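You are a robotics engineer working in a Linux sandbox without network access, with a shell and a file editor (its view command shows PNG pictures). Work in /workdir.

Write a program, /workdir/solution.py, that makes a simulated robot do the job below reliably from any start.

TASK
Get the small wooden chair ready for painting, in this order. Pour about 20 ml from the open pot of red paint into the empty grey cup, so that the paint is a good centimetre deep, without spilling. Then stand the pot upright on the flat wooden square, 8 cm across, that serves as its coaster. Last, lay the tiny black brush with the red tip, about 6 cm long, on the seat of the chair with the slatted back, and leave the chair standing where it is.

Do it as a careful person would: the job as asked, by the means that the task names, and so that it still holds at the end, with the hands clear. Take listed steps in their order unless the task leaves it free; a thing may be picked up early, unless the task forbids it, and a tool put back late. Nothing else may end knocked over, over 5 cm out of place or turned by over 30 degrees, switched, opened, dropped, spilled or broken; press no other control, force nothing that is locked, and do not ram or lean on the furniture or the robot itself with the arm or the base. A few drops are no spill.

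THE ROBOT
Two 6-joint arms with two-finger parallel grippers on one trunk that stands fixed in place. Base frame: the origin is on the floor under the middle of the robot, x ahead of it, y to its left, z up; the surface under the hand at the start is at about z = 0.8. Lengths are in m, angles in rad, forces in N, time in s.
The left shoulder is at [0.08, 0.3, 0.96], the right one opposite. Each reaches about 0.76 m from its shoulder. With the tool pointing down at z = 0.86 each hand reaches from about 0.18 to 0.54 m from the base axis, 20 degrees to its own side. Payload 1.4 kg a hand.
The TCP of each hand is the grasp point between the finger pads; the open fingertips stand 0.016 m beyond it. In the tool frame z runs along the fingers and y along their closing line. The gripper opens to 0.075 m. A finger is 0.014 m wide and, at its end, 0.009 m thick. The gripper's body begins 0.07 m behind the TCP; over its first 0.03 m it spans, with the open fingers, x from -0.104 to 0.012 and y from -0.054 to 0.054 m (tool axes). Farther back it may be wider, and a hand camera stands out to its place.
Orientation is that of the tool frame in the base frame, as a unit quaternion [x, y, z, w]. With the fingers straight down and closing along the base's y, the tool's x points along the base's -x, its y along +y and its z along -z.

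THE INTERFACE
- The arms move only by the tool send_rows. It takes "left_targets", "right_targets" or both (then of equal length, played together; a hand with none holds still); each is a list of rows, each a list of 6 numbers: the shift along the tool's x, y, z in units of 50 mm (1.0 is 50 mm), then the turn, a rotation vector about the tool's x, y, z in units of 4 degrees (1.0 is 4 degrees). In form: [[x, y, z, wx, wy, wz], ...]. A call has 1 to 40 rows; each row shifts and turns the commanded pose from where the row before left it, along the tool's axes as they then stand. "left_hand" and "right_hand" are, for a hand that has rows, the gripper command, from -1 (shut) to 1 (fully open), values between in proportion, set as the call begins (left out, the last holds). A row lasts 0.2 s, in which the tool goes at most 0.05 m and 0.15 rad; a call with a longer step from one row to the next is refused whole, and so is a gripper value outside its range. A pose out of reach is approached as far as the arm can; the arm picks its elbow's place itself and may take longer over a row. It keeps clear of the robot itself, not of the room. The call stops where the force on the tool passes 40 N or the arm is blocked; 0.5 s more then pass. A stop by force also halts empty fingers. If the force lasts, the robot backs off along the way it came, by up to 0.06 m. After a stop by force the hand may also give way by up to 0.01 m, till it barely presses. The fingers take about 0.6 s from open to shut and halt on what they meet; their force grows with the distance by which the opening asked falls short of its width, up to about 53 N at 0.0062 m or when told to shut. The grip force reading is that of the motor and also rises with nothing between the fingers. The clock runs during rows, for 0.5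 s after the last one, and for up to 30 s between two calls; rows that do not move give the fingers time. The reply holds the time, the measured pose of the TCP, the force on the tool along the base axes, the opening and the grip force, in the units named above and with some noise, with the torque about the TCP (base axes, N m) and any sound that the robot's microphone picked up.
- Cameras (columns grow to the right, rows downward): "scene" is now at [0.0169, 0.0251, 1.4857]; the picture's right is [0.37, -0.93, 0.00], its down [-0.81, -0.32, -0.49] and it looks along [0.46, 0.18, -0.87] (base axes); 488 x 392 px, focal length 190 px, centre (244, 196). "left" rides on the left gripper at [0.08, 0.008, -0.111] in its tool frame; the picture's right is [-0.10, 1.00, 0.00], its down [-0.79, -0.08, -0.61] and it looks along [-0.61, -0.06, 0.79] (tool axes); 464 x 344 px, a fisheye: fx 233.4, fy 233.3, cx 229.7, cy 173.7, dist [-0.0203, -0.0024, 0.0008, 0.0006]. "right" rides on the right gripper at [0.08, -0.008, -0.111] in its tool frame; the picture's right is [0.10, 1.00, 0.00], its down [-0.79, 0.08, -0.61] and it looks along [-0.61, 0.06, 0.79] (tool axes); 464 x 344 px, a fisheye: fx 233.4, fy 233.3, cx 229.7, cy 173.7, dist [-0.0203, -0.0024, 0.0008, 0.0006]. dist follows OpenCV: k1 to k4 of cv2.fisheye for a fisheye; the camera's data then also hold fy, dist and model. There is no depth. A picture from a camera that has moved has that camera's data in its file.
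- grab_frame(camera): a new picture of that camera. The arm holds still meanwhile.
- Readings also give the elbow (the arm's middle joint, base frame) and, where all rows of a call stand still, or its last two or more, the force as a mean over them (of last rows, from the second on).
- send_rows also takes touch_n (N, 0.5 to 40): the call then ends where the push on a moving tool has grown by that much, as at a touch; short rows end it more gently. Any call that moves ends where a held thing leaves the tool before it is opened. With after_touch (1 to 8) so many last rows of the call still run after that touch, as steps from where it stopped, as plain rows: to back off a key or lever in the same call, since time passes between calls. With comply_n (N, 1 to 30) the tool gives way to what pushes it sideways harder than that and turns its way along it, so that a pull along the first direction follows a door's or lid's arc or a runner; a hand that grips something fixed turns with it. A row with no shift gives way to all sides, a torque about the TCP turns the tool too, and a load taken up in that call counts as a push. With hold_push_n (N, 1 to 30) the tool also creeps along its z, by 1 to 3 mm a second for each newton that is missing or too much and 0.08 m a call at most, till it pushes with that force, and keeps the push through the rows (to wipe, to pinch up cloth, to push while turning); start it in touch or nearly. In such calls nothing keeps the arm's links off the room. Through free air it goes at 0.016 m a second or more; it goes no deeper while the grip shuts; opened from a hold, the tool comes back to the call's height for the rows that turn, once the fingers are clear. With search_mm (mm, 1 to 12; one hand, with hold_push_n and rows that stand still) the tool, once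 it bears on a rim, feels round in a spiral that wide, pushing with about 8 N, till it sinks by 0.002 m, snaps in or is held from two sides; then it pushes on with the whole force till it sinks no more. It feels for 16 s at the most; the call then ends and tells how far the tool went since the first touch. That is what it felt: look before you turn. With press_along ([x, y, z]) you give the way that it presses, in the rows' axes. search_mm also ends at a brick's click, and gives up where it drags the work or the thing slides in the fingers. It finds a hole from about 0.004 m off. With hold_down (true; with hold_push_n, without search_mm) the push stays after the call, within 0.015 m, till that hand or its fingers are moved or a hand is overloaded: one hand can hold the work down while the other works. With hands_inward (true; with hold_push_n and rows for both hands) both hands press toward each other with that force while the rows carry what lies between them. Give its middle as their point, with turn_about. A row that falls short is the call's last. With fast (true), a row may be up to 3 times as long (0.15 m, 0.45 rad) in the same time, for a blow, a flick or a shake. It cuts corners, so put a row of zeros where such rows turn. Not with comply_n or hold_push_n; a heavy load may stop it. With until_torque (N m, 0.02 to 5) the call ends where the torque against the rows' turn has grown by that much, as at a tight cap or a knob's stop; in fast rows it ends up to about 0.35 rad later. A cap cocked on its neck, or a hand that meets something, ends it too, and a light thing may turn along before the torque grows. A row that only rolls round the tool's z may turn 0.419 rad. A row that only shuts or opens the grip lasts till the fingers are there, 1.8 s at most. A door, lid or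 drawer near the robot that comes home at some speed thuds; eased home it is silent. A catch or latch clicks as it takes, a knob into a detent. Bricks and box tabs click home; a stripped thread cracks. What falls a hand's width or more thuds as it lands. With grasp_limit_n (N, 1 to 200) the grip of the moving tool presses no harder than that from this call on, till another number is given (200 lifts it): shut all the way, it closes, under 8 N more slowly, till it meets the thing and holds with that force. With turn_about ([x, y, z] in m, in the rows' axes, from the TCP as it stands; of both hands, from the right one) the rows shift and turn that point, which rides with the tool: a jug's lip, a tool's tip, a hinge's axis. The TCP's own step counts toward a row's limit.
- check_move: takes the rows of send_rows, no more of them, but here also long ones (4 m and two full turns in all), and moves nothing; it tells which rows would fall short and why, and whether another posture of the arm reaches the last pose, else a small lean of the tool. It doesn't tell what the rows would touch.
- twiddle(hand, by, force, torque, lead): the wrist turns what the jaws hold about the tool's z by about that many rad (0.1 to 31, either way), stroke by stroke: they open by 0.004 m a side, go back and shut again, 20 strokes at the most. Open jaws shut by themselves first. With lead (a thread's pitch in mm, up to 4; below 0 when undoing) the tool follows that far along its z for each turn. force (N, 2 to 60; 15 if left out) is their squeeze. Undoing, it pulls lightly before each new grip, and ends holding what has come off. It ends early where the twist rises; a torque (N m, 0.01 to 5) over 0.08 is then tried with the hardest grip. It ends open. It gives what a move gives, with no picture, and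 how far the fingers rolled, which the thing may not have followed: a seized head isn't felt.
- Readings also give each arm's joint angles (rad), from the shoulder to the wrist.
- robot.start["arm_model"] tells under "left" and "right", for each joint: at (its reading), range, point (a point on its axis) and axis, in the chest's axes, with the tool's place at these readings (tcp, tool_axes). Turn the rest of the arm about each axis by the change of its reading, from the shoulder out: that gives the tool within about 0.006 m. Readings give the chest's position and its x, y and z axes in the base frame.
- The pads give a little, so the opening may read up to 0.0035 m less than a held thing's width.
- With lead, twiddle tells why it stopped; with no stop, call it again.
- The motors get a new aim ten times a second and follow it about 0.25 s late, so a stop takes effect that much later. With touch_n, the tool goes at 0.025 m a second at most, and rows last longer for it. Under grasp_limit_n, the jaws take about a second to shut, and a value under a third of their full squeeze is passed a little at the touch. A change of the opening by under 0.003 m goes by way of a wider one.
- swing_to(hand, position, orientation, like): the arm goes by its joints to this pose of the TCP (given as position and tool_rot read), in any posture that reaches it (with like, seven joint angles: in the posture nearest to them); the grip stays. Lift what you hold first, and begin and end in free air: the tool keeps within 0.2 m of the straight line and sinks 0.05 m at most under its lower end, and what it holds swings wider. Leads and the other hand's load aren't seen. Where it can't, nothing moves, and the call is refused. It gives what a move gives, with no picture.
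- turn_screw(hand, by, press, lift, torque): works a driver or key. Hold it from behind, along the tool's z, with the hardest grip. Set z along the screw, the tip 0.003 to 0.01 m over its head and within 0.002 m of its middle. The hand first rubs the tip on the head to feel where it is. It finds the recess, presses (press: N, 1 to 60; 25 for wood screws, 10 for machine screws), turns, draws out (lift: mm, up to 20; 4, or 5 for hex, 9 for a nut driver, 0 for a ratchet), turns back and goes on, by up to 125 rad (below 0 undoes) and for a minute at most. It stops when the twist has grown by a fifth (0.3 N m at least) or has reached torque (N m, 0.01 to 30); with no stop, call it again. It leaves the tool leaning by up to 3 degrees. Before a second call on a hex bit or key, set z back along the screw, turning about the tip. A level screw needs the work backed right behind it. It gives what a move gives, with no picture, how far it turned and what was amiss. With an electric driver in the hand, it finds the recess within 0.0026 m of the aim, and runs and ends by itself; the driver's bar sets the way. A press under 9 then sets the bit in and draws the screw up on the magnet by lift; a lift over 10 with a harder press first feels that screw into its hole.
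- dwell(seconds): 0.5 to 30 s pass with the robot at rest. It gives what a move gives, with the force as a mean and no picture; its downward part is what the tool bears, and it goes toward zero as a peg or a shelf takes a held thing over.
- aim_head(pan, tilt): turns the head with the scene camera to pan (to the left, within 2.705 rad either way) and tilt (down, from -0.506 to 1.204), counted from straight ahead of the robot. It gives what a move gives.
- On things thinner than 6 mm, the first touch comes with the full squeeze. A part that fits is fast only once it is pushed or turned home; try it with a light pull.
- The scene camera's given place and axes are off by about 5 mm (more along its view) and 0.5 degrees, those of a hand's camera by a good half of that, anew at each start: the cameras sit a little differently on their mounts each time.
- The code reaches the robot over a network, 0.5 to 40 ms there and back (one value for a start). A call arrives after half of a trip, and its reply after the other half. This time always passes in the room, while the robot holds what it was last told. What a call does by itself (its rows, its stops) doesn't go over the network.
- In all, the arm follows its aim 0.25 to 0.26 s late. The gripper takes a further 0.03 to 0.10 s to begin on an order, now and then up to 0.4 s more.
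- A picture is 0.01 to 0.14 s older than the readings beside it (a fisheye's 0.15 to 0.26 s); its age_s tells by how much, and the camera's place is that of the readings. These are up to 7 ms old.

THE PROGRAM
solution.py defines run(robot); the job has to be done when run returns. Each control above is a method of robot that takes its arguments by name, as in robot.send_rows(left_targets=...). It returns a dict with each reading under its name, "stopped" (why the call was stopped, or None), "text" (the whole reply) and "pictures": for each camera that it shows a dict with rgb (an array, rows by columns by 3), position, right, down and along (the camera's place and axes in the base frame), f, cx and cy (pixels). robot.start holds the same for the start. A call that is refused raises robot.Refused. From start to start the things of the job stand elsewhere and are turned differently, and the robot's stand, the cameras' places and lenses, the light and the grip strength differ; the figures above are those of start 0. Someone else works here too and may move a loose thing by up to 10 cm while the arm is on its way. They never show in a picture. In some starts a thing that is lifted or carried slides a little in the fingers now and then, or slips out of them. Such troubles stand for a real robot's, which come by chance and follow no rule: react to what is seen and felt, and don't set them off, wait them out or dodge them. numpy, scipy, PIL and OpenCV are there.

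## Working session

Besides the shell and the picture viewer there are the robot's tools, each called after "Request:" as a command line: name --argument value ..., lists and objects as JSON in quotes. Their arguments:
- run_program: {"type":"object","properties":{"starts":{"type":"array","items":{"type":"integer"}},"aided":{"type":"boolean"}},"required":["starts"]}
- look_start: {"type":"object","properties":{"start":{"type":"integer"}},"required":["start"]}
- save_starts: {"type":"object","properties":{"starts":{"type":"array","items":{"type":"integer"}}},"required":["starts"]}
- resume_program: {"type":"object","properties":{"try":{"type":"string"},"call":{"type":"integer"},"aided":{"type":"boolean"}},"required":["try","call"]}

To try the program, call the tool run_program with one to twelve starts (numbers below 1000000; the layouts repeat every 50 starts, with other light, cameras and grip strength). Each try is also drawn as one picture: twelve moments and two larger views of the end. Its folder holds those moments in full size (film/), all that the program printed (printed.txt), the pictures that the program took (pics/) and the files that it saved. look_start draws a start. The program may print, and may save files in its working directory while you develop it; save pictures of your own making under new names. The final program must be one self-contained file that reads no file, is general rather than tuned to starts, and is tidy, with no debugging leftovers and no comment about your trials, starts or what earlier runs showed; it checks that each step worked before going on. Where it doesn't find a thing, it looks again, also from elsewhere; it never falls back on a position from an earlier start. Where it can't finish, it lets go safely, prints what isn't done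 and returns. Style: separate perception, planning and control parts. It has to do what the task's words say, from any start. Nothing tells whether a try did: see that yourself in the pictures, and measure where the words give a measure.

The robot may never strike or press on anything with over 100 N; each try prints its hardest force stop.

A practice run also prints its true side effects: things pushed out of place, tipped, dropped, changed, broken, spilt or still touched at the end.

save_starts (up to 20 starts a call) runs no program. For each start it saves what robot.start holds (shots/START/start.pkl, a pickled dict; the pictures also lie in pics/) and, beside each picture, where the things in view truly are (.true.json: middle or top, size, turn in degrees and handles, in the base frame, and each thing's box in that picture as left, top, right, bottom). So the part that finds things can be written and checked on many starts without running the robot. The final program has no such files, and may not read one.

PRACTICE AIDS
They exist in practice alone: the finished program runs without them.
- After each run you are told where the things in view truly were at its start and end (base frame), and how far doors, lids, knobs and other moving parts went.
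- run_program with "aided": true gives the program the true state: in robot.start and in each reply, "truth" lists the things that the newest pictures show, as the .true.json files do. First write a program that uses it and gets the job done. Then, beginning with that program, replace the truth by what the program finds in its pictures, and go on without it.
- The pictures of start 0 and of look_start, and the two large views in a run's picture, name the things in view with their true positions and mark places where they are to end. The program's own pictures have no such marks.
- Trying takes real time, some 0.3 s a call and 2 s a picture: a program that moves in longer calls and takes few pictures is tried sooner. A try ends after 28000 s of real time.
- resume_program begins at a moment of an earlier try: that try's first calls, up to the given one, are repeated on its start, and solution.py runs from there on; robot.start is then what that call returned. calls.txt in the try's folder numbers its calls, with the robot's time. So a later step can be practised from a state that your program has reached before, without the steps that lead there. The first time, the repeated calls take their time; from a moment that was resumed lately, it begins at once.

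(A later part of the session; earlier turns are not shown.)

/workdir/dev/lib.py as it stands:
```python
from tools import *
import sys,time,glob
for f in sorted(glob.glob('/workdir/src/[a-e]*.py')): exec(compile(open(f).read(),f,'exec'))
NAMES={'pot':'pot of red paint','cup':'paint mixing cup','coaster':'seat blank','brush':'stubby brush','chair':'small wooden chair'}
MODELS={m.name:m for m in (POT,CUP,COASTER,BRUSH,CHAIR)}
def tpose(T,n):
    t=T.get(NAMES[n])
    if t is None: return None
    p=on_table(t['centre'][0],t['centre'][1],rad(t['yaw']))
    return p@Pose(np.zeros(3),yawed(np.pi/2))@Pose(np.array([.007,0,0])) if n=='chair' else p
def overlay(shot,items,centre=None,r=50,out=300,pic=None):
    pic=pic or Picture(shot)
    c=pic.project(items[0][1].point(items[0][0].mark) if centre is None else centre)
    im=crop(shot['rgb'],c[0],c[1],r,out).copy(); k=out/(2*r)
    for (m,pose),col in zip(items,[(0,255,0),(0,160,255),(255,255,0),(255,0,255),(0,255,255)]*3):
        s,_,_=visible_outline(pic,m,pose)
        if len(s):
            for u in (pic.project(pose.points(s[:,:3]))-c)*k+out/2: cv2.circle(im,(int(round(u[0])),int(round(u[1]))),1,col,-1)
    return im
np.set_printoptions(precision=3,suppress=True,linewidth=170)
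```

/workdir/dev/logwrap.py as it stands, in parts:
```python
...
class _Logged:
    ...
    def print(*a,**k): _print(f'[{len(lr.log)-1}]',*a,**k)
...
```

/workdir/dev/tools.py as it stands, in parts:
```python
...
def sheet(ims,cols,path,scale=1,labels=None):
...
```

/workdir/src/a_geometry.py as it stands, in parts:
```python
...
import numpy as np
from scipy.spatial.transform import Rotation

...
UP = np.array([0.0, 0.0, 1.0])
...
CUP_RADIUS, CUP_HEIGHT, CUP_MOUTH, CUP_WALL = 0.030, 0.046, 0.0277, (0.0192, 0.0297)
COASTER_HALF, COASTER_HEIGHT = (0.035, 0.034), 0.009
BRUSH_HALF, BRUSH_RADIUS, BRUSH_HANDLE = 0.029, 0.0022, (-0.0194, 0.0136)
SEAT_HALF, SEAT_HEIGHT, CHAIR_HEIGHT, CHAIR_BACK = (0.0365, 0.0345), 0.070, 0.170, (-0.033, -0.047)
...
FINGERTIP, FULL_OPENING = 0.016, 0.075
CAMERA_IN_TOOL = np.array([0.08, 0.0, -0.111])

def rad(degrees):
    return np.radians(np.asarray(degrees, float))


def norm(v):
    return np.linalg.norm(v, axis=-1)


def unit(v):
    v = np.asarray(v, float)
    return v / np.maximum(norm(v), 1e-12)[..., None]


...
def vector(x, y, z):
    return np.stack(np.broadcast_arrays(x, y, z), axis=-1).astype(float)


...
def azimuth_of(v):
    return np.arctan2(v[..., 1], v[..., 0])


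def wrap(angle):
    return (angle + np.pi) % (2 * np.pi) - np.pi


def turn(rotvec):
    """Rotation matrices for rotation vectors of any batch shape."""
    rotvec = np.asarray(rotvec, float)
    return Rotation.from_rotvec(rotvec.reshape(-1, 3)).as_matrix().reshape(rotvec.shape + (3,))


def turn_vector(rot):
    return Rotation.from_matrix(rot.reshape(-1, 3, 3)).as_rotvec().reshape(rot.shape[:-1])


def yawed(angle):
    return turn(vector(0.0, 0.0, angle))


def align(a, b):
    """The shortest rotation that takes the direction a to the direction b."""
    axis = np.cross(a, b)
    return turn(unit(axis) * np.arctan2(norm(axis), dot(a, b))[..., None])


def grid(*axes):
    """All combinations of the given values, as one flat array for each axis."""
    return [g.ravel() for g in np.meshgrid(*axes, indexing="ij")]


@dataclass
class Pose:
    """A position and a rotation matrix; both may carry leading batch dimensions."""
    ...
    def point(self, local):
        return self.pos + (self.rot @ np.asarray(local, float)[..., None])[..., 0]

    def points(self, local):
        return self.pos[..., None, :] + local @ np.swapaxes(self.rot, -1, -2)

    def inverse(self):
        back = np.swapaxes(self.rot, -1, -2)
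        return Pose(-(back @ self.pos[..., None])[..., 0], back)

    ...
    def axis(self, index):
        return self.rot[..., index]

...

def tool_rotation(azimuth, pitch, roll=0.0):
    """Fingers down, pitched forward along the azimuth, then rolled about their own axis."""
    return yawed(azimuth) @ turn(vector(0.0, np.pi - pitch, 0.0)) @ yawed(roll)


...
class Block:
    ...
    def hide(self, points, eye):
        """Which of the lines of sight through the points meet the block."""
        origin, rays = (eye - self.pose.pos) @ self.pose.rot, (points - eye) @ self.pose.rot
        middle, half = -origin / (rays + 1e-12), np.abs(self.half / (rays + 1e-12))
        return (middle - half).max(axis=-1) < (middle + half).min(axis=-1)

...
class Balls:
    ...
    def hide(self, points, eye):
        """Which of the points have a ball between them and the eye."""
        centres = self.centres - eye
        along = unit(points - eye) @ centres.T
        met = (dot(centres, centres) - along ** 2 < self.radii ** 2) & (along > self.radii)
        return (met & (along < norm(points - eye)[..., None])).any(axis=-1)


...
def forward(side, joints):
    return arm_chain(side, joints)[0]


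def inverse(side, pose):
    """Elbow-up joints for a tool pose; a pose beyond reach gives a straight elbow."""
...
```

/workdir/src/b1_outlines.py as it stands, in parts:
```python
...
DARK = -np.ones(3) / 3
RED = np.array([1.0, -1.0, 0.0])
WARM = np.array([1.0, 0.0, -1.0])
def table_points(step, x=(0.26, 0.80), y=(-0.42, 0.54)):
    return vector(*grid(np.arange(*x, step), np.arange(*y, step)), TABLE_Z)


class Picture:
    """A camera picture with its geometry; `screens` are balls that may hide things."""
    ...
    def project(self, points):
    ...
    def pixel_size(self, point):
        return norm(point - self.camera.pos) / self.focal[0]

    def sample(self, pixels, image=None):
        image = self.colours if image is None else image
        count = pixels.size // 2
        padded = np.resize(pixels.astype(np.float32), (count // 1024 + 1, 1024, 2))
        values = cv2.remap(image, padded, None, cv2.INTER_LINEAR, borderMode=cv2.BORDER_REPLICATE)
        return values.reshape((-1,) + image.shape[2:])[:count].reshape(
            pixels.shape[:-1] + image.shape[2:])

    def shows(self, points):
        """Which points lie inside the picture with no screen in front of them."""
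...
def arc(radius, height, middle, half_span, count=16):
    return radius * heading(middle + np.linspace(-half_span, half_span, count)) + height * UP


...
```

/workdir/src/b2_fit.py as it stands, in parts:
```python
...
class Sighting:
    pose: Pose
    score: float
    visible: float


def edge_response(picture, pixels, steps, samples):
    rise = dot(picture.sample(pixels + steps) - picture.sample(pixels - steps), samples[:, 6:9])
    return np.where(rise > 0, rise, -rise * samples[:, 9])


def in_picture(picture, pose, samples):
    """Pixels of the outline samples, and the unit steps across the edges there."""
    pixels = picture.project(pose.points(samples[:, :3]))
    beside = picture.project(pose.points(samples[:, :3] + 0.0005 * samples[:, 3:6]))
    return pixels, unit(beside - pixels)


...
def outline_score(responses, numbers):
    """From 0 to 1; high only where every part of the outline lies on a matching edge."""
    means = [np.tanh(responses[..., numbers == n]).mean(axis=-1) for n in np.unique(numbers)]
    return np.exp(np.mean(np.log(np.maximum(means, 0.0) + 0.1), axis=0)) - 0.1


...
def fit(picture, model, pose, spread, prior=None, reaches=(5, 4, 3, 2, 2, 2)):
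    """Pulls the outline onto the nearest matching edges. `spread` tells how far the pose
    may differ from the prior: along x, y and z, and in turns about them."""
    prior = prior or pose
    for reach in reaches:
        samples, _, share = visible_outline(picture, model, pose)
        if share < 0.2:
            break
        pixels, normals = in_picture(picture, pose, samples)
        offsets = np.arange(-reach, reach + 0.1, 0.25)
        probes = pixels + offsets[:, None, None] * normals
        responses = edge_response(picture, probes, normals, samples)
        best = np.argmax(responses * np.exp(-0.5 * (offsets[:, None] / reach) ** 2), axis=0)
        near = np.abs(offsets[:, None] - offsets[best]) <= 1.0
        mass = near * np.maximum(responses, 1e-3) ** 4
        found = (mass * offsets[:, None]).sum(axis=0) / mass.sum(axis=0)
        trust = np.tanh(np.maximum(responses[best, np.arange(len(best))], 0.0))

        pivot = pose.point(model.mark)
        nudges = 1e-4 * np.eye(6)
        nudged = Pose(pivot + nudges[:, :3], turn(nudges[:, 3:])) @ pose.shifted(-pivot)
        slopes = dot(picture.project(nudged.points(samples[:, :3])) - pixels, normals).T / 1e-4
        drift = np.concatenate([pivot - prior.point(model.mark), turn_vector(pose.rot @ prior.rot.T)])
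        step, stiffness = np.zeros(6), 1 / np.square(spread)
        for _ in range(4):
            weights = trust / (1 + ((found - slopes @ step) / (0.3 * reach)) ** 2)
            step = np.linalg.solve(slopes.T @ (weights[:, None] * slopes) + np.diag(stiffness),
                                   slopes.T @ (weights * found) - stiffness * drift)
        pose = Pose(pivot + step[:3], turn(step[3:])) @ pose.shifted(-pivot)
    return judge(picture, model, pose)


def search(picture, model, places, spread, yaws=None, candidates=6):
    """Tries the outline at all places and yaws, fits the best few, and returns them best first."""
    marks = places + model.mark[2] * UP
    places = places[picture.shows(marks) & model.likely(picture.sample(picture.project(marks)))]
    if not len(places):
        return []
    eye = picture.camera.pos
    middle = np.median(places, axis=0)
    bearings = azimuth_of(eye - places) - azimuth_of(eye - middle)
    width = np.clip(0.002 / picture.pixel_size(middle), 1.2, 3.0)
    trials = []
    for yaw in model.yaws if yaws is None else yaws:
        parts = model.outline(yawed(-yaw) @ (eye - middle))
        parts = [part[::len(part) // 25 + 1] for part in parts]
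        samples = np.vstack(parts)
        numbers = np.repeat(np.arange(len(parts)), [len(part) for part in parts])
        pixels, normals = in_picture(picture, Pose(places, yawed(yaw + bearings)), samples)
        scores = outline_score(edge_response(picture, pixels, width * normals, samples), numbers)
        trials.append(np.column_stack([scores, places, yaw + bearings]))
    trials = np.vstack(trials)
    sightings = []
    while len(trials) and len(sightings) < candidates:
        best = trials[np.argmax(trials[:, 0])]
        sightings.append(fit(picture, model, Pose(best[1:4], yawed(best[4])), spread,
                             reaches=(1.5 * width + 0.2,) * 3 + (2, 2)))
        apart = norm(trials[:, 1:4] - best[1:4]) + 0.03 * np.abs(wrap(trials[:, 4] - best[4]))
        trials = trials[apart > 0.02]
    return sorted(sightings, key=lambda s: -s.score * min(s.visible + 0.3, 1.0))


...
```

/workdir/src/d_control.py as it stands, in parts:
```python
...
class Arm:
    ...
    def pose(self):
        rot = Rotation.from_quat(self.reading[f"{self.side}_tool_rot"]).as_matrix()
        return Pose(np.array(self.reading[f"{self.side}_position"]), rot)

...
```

View /workdir/pics/a.png

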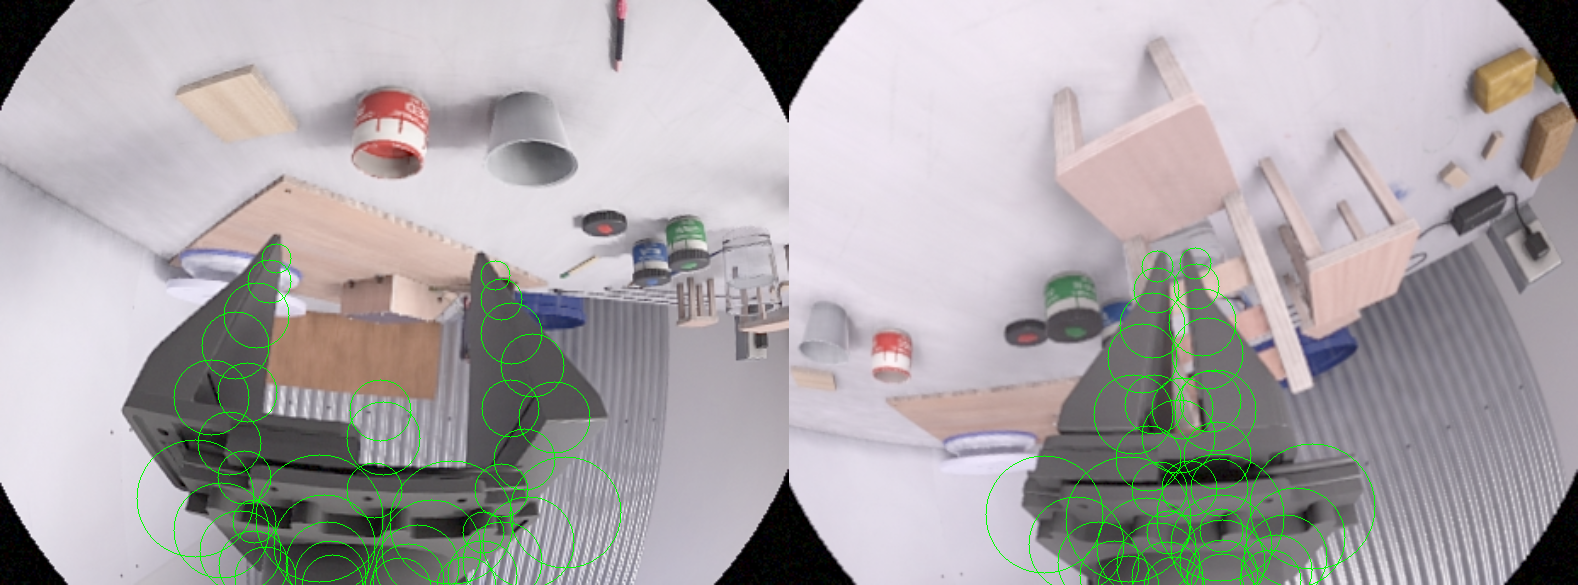

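```bash
cd /workdir; python - <<'E'
g=open('src/a_geometry.py').read()
g=g.replace("from scipy.spatial.transform import Rotation","from scipy import ndimage\nfrom scipy.spatial.transform import Rotation")
g=g.replace("COASTER_HALF, COASTER_HEIGHT","CUP_FLOOR = (0.019, 0.005)\nCOASTER_HALF, COASTER_HEIGHT",1)
g=g.replace("CAMERA_IN_TOOL = np.array([0.08, 0.0, -0.111])","CAMERA_IN_TOOL = np.array([0.08, 0.0, -0.111])")
g=g.replace('''def tool_rotation(''','''def pitched(angle):
    """Tips the top back toward -x, and so swings what points down forward."""
    return turn(vector(0.0, -angle, 0.0))


def tool_rotation(''').replace('''def tool_rotation(azimuth, pitch, roll=0.0):
    """Fingers down, pitched forward along the azimuth, then rolled about their own axis."""
    return yawed(azimuth) @ turn(vector(0.0, np.pi - pitch, 0.0)) @ yawed(roll)''','''def tool_rotation(azimuth, pitch):
    """Fingers down and closing level, pitched forward along the azimuth."""
    return yawed(azimuth) @ pitched(pitch - np.pi)''')
open('src/a_geometry.py','w').write(g)

s=open('src/b2_fit.py').read()
a=s.index('@dataclass\nclass Model'); b=s.index('@dataclass\nclass Sighting')
s=s[:a]+s[b:]
s=s[:s.index('def search(')]
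s=s.replace('model','thing').replace("pose.point(thing.mark)","pose.point(thing.middle)").replace("prior.point(thing.mark)","prior.point(thing.middle)")
s=s.replace("step, stiffness = np.zeros(6), 1 / np.square(spread)","step, stiffness = np.zeros(6), 1 / np.square(spread)")
s=s.replace('''        step, stiffness = np.zeros(6), 1 / np.square(spread)
''','''        step = np.zeros(6)
''').replace('''    prior = prior or pose
''','''    prior = prior or pose
    stiffness = 1 / np.square(spread)
    if len(thing.yaws) == 1:
        stiffness[5] = 1e8
''')
s=s.replace('''    visible: float
''','''    visible: float

    @property
    def merit(self):
        return self.score * min(self.visible + 0.3, 1.0)
''')
s+='''def search(picture, thing, places, rotations, spread, count):
    """Tries the outline at all places in all rotations and fits the best few, best first."""
    eye, middle = picture.camera.pos, np.median(places, axis=0)
    width = np.clip(0.002 / picture.pixel_size(middle), 1.2, 3.0)
    bearings = wrap(azimuth_of(eye - places) - azimuth_of(eye - middle))
    facing = yawed(bearings * (np.ptp(places, axis=0).max() > 0.15))
    scores = np.zeros((len(rotations), len(places)))
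    for index, rot in enumerate(rotations):
        parts = [part[::len(part) // 25 + 1] for part in thing.outline(rot.T @ (eye - middle))]
        samples, numbers = numbered(parts)
        pixels, normals = in_picture(picture, Pose(places, facing @ rot), samples)
        scores[index] = outline_score(edge_response(picture, pixels, width * normals, samples), numbers)
    sightings = []
    while scores.max() > 0 and len(sightings) < count:
        index, best = np.unravel_index(np.argmax(scores), scores.shape)
        sightings.append(fit(picture, thing, Pose(places[best], facing[best] @ rotations[index]),
                             spread, reaches=(1.5 * width + 0.2,) * 3 + (2, 2)))
        turned = norm(turn_vector(rotations @ rotations[index].T))
        scores[norm(places - places[best]) + 0.02 * turned[:, None] < 0.015] = 0.0
    return sorted(sightings, key=lambda sighting: -sighting.merit)


def track(picture, thing, expected, reach, spread, turns=(0.0,)):
    """The best sighting within `reach` of where the thing is expected, or None."""
    frame = align(UP, unit(picture.camera.pos - expected.point(thing.middle)))
    offsets = vector(*grid(*[np.arange(-reach, reach + 0.001, 0.002)] * 2), 0.0)
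    places = expected.pos + offsets[norm(offsets) < reach + 0.001] @ frame.T
    found = search(picture, thing, places, yawed(np.array(turns)) @ expected.rot, spread, 3)
    found = [fit(picture, thing, s.pose, spread, expected, reaches=(3, 2, 2)) for s in found]
    best = max(found, key=lambda sighting: sighting.merit, default=None)
    return best if best and best.score > thing.least_score else None


def candidates(picture, thing, spread):
    """Sightings of the thing anywhere on the table, among the places that have its colours."""
    def plausible(places):
        colours = picture.sample(picture.project(places[:, None] + thing.spots))
        return picture.shows(places + thing.middle) & thing.colours(colours)

    places = table_points(0.004)
    places = places[plausible(places)]
    found = search(picture, thing, places, yawed(thing.yaws), spread, 8) if len(places) else []
    near = vector([0, -1, 1, 0, 0], [0, 0, 0, -1, 1], 0) * 0.003
    return [s for s in found if s.merit > thing.least_score and plausible(s.pose.pos + near).any()]


def assign(picture, options, settled):
    """One sighting for as many things as can have one, no two on the same spot of the picture."""
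    def apart(one, other):
        (a, first), (b, second) = one, other
        rays = unit(np.array([first.point(a.middle), second.point(b.middle)]) - picture.camera.pos)
        across = norm(rays[0] - rays[1]) * norm(first.pos - picture.camera.pos)
        return across > (0.012 if BRUSH in (a, b) else 0.025)

    def worth(choice):
        chosen = [(thing, s) for thing, s in zip(options, choice) if s]
        placed = [(thing, s.pose) for thing, s in chosen]
        pairs = itertools.chain(itertools.combinations(placed, 2), itertools.product(placed, settled))
        return sum(s.merit for _, s in chosen) if all(apart(*pair) for pair in pairs) else -1.0

    best = max(itertools.product(*[found[:4] + [None] for found in options.values()]), key=worth)
    return {thing: s for thing, s in zip(options, best) if s}


class Ground:
    """The table as the head camera shows it: where it is bare, and what else may stand on it.
    Whatever is neither bare table nor a known thing counts as up to 0.1 m high."""

    STEP = 0.01

    def __init__(self, picture, known):
        light = (-picture.colours @ DARK).astype(np.float32)
        bare = (np.abs(picture.colours @ RED) < 0.05) & (np.abs(picture.colours @ WARM) < 0.08)
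        bare &= (light > 0.45) & (ndimage.morphological_gradient(light, size=3) < 0.16)
        bare = ndimage.binary_opening(bare, iterations=2).astype(np.float32)

        cells = table_points(self.STEP)
        cells = cells.reshape(len(np.unique(cells[:, 0])), -1, 3)
        voxels = cells[:, :, None] + np.arange(11)[:, None] * self.STEP * UP
        on_bare = picture.sample(picture.project(voxels), bare) > 0.5
        shown = picture.shows(voxels)
        free = on_bare[..., 0] & shown[..., 0]
        table = np.zeros(free.shape, np.uint8)
        cv2.fillConvexPoly(table, cv2.convexHull(cv2.findNonZero(free.astype(np.uint8))), 1)

        eye = picture.camera.pos
        solid = ~on_bare & shown & ~known.hide(2 * voxels - eye, eye)
        solid[..., 0] &= ndimage.binary_erosion(table, iterations=2)
        solid = np.pad(np.logical_and.accumulate(solid, axis=2), [(0, 0), (0, 0), (0, 14)])
        self.cells = cells
        self.bare_radius = self.STEP * ndimage.distance_transform_edt(np.pad(free, 1))[1:-1, 1:-1]
        self.field = self.STEP * ndimage.distance_transform_edt(~solid)

    def distance(self, points):
        index = np.moveaxis((points - self.cells[0, 0]) / self.STEP, -1, 0)
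        return ndimage.map_coordinates(self.field, index, order=1, mode="nearest")

    def bare_places(self, radius):
        return self.cells[::3, ::3][self.bare_radius[::3, ::3] >= radius]


def inner_radius(depth):
    """The radius of the cup's inside at a depth of paint."""
    return CUP_FLOOR[0] + (CUP_MOUTH - CUP_FLOOR[0]) * depth / (CUP_HEIGHT - CUP_FLOOR[1])


def millilitres(depth):
    low, high = inner_radius(0.0), inner_radius(depth)
    return 1e6 * np.pi * depth * (low ** 2 + low * high + high ** 2) / 3


def paint_depth(picture, cup):
    """How deep the paint in the cup is, from its line on the far wall; None where that is hidden."""
    eye = cup.inverse().point(picture.camera.pos)
    depths = np.arange(-0.003, 0.030, 0.0005)[:, None, None]
    wall = inner_radius(depths) * arc(1.0, 0.0, azimuth_of(eye) + np.pi, 1.1, 25)
    wall = wall + (CUP_FLOOR[1] + depths) * UP
    at_mouth = wall + (eye - wall) * (CUP_HEIGHT - wall[..., 2:]) / (eye[2] - wall[..., 2:])
    seen = (norm(at_mouth[..., :2]) < CUP_MOUTH - 0.001) & picture.shows(cup.points(wall))
    colours = picture.sample(picture.project(cup.points(wall)))
    redness = colours @ RED / (colours[..., 0] + 0.1)
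    fall, usable = redness[:-6] - redness[6:], seen[:-6] & seen[6:]
    steps = np.array([np.median(f[u]) if u.sum() >= 6 else np.nan for f, u in zip(fall, usable)])
    if not np.any(steps > 0.15):
        return 0.0 if np.isfinite(steps[:12]).any() and np.median(redness[:18][seen[:18]]) < 0.2 else None
    weights = np.nan_to_num(steps - 0.75 * np.nanmax(steps)).clip(0.0)
    weights[np.abs(np.arange(len(steps)) - np.nanargmax(steps)) > 5] = 0.0
    return float(weights @ depths[3:-3].ravel() / weights.sum())


# How far a fit may move a pose: along x, y and z, and in turns about them.
ON_TABLE = np.array([0.05, 0.05, 1e-5, 1e-4, 1e-4, 1.0])
FROM_HAND = np.array([0.03, 0.03, 0.012, 0.06, 0.06, 0.5])
IN_HAND = np.array([0.006, 0.006, 0.006, 0.1, 0.1, 0.1])
'''
s=s.replace('''def visible_outline(picture, thing, pose):''','''def numbered(parts):
    return np.vstack(parts), np.repeat(np.arange(len(parts)), [len(part) for part in parts])


def visible_outline(picture, thing, pose):''').replace('''    parts = thing.outline(pose.inverse().point(picture.camera.pos))
    samples = np.vstack(parts)
    numbers = np.repeat(np.arange(len(parts)), [len(part) for part in parts])
    seen''','''    samples, numbers = numbered(thing.outline(pose.inverse().point(picture.camera.pos)))
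    seen''')
open('src/b2_fit.py','w').write(s)

s=open('src/b1_outlines.py').read()
s+='''

def pot_colours(spots):
    return (spots @ RED).max(axis=-1) > 0.15


def cup_colours(spots):
    """Shaded inside, but neither black like a lid nor blue or green."""
    grey = ((spots @ RED).min(axis=-1) > -0.08) & ((spots @ WARM).min(axis=-1) > -0.16)
    return grey & ((spots @ DARK).max(axis=-1) > -0.6) & (spots.min(axis=-1).max(axis=-1) > 0.33)


def coaster_colours(spots):
    """Pale wood, more yellow than the chair's."""
    warm, red = np.median(spots @ WARM, axis=-1), np.median(spots @ RED, axis=-1)
    return ((spots @ WARM).min(axis=-1) > 0.02) & (red < 0.75 * warm) & (red < 0.2)


def brush_colours(spots):
    """A dark middle with bare table round it."""
    around = spots[..., 1:, :]
    darker = spots[..., 0, :] @ DARK - np.percentile(around @ DARK, 30, axis=-1) > 0.1
    return darker & (np.percentile(np.abs(around @ RED), 50, axis=-1) < 0.035)


def chair_colours(spots):
    red = np.median(spots @ RED, axis=-1)
    return (red > 0.04) & (red < 0.25)


def patch(half, height):
    return vector(*grid([0.0, -half, half], [0.0, -half, half]), height)


def balls(centres, radius):
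    return np.column_stack([centres, np.full(len(centres), radius)])


@dataclass(eq=False)
class Thing:
    """A kind of thing; its frame stands under its middle, on what it rests on.

    `outline` gives its edges as seen from an eye in that frame, `yaws` are the turns worth
    trying, `colours` tests the colours at `spots`, and `body` is a set of balls that fills it.
    """
    name: str
    outline: callable
    yaws: np.ndarray
    least_score: float
    colours: callable
    spots: np.ndarray
    body: np.ndarray

    @property
    def middle(self):
        return self.spots[0]


POT = Thing("pot", pot_outline, rad([0]), 0.3, pot_colours, patch(0.012, 0.025),
            balls(vector(0.0, 0.0, [0.017, 0.030]), 0.026))
CUP = Thing("cup", cup_outline, rad([0]), 0.4, cup_colours, patch(0.014, CUP_HEIGHT),
            balls(vector(0.0, 0.0, [0.018, 0.034]), 0.029))
COASTER = Thing("coaster", coaster_outline, rad(np.arange(0, 90, 10)), 0.35, coaster_colours,
                patch(0.018, COASTER_HEIGHT), balls(patch(0.024, 0.0), 0.018))
BRUSH = Thing("brush", brush_outline, rad(np.arange(0, 360, 10)), 0.42, brush_colours,
              patch(0.014, BRUSH_RADIUS),
              balls(vector(np.linspace(-0.025, 0.025, 5), 0.0, BRUSH_RADIUS), 0.005))
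CHAIR = Thing("chair", chair_outline, rad(np.arange(0, 360, 12)), 0.33, chair_colours,
              patch(0.018, SEAT_HEIGHT),
              balls(np.vstack([patch(0.027, z)[[4, 5, 7, 8]] for z in (0.012, 0.037, 0.062)]
                              + [vector(-0.041, *grid([-0.022, 0.022], [0.09, 0.122, 0.155]))]), 0.022))
THINGS = (POT, CUP, COASTER, BRUSH, CHAIR)
'''
open('src/b1_outlines.py','w').write(s)
s=open('dev/lib.py').read().replace('.mark','.middle')
open('dev/lib.py','w').write(s)
E
cat > dev/p1.py <<'E'
from dev.lib import *
from dev.data import D
def test(s,shot,T,ims=None):
    pic=Picture(shot); t0=time.time()
    op={t:candidates(pic,t,ON_TABLE) for t in THINGS}; r=assign(pic,op,[]); line=f'{s} {time.time()-t0:.1f}s '
    for t in THINGS:
        tp=tpose(T,t.name)
        if t not in r: line+=f'| {t.name} MISSING '; continue
        e=norm(r[t].pose.pos-tp.pos) if tp else -1; oth=[x.merit for x in op[t] if norm(x.pose.pos-r[t].pose.pos)>.02 or (t is CHAIR and abs(wrap(x.pose.yaw-r[t].pose.yaw))>.5)]
        line+=f'| {t.name} {e*1000:.0f}mm {r[t].merit:.2f}/{max(oth+[0]):.2f} '+(f'{np.degrees(wrap(r[t].pose.yaw-tp.yaw)):.0f}d ' if tp and t in(BRUSH,CHAIR) else '')
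    print(line)
    if ims is not None:
        b=np.vstack([np.c_[x.pose.points(t.body[:,:3]),t.body[:,3]+.012] for t,x in r.items()]); G=Ground(pic,Balls(b[:,:3],b[:,3]))
        top=(pic.sample(pic.project(G.cells),shot['rgb'])).astype(np.uint8); h=(G.field==0).sum(-1)
        top[h>0]=np.c_[h[h>0]*23,0*h[h>0],255-h[h>0]*23]; top[G.bare_radius>=.05]=(0,200,0)
        ims.append(cv2.resize(top[::-1,::-1],None,fx=4,fy=4,interpolation=0))
if __name__=='__main__':
    ims=[]
    for s in D: test(s,D[s]['scene'],D[s]['truth'],ims)
    sheet(ims,4,'pics/a.png',labels=list(D))
E
python dev/p1.py
```

```text
0 9.5s | pot 14mm 0.52/0.00 | cup 200mm 0.83/0.76 | coaster 13mm 0.93/0.62 | brush 13mm 0.65/0.58 2d | chair 17mm 0.58/0.47 -3d 
1 7.4s | pot 11mm 0.51/0.00 | cup 7mm 0.85/0.78 | coaster 9mm 0.79/0.00 | brush 8mm 0.56/0.49 -1d | chair 9mm 0.42/0.39 -4d 
2 7.8s | pot 11mm 0.49/0.00 | cup 10mm 0.54/0.60 | coaster 12mm 0.87/0.00 | brush 8mm 0.65/0.54 -1d | chair 7mm 0.61/0.51 0d 
3 7.4s | pot 9mm 0.53/0.00 | cup 9mm 0.81/0.70 | coaster 7mm 0.92/0.00 | brush 9mm 0.62/0.52 1d | chair 8mm 0.59/0.51 0d 
4 7.6s | pot 8mm 0.45/0.00 | cup 252mm 0.84/0.79 | coaster 10mm 0.42/0.00 | brush 10mm 0.54/0.43 -2d | chair 13mm 0.48/0.36 11d 
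5 8.3s | pot 5mm 0.48/0.00 | cup 212mm 0.79/0.61 | coaster 1mm 0.79/0.00 | brush 5mm 0.53/0.00 -1d | chair 2mm 0.59/0.58 1d 
6 11.2s | pot 4mm 0.44/0.00 | cup 2mm 0.73/0.75 | coaster 4mm 0.87/0.00 | brush 2mm 0.57/0.43 1d | chair 3mm 0.50/0.36 1d 
7 9.6s | pot 2mm 0.56/0.00 | cup 2mm 0.56/0.59 | coaster 1mm 0.94/0.00 | brush 2mm 0.77/0.53 0d | chair 9mm 0.69/0.41 -1d 
8 10.8s | pot 11mm 0.48/0.00 | cup 213mm 0.81/0.70 | coaster 11mm 0.92/0.68 | brush 269mm 0.61/0.51 -139d | chair 13mm 0.71/0.57 -0d 
9 7.9s | pot 2mm 0.44/0.00 | cup 2mm 0.89/0.75 | coaster 1mm 0.80/0.00 | brush 3mm 0.62/0.53 1d | chair 4mm 0.65/0.37 -1d 
10 8.5s | pot 10mm 0.55/0.00 | cup 10mm 0.55/0.66 | coaster 13mm 0.93/0.00 | brush 7mm 0.55/0.45 -0d | chair 6mm 0.47/0.41 -1d 
```

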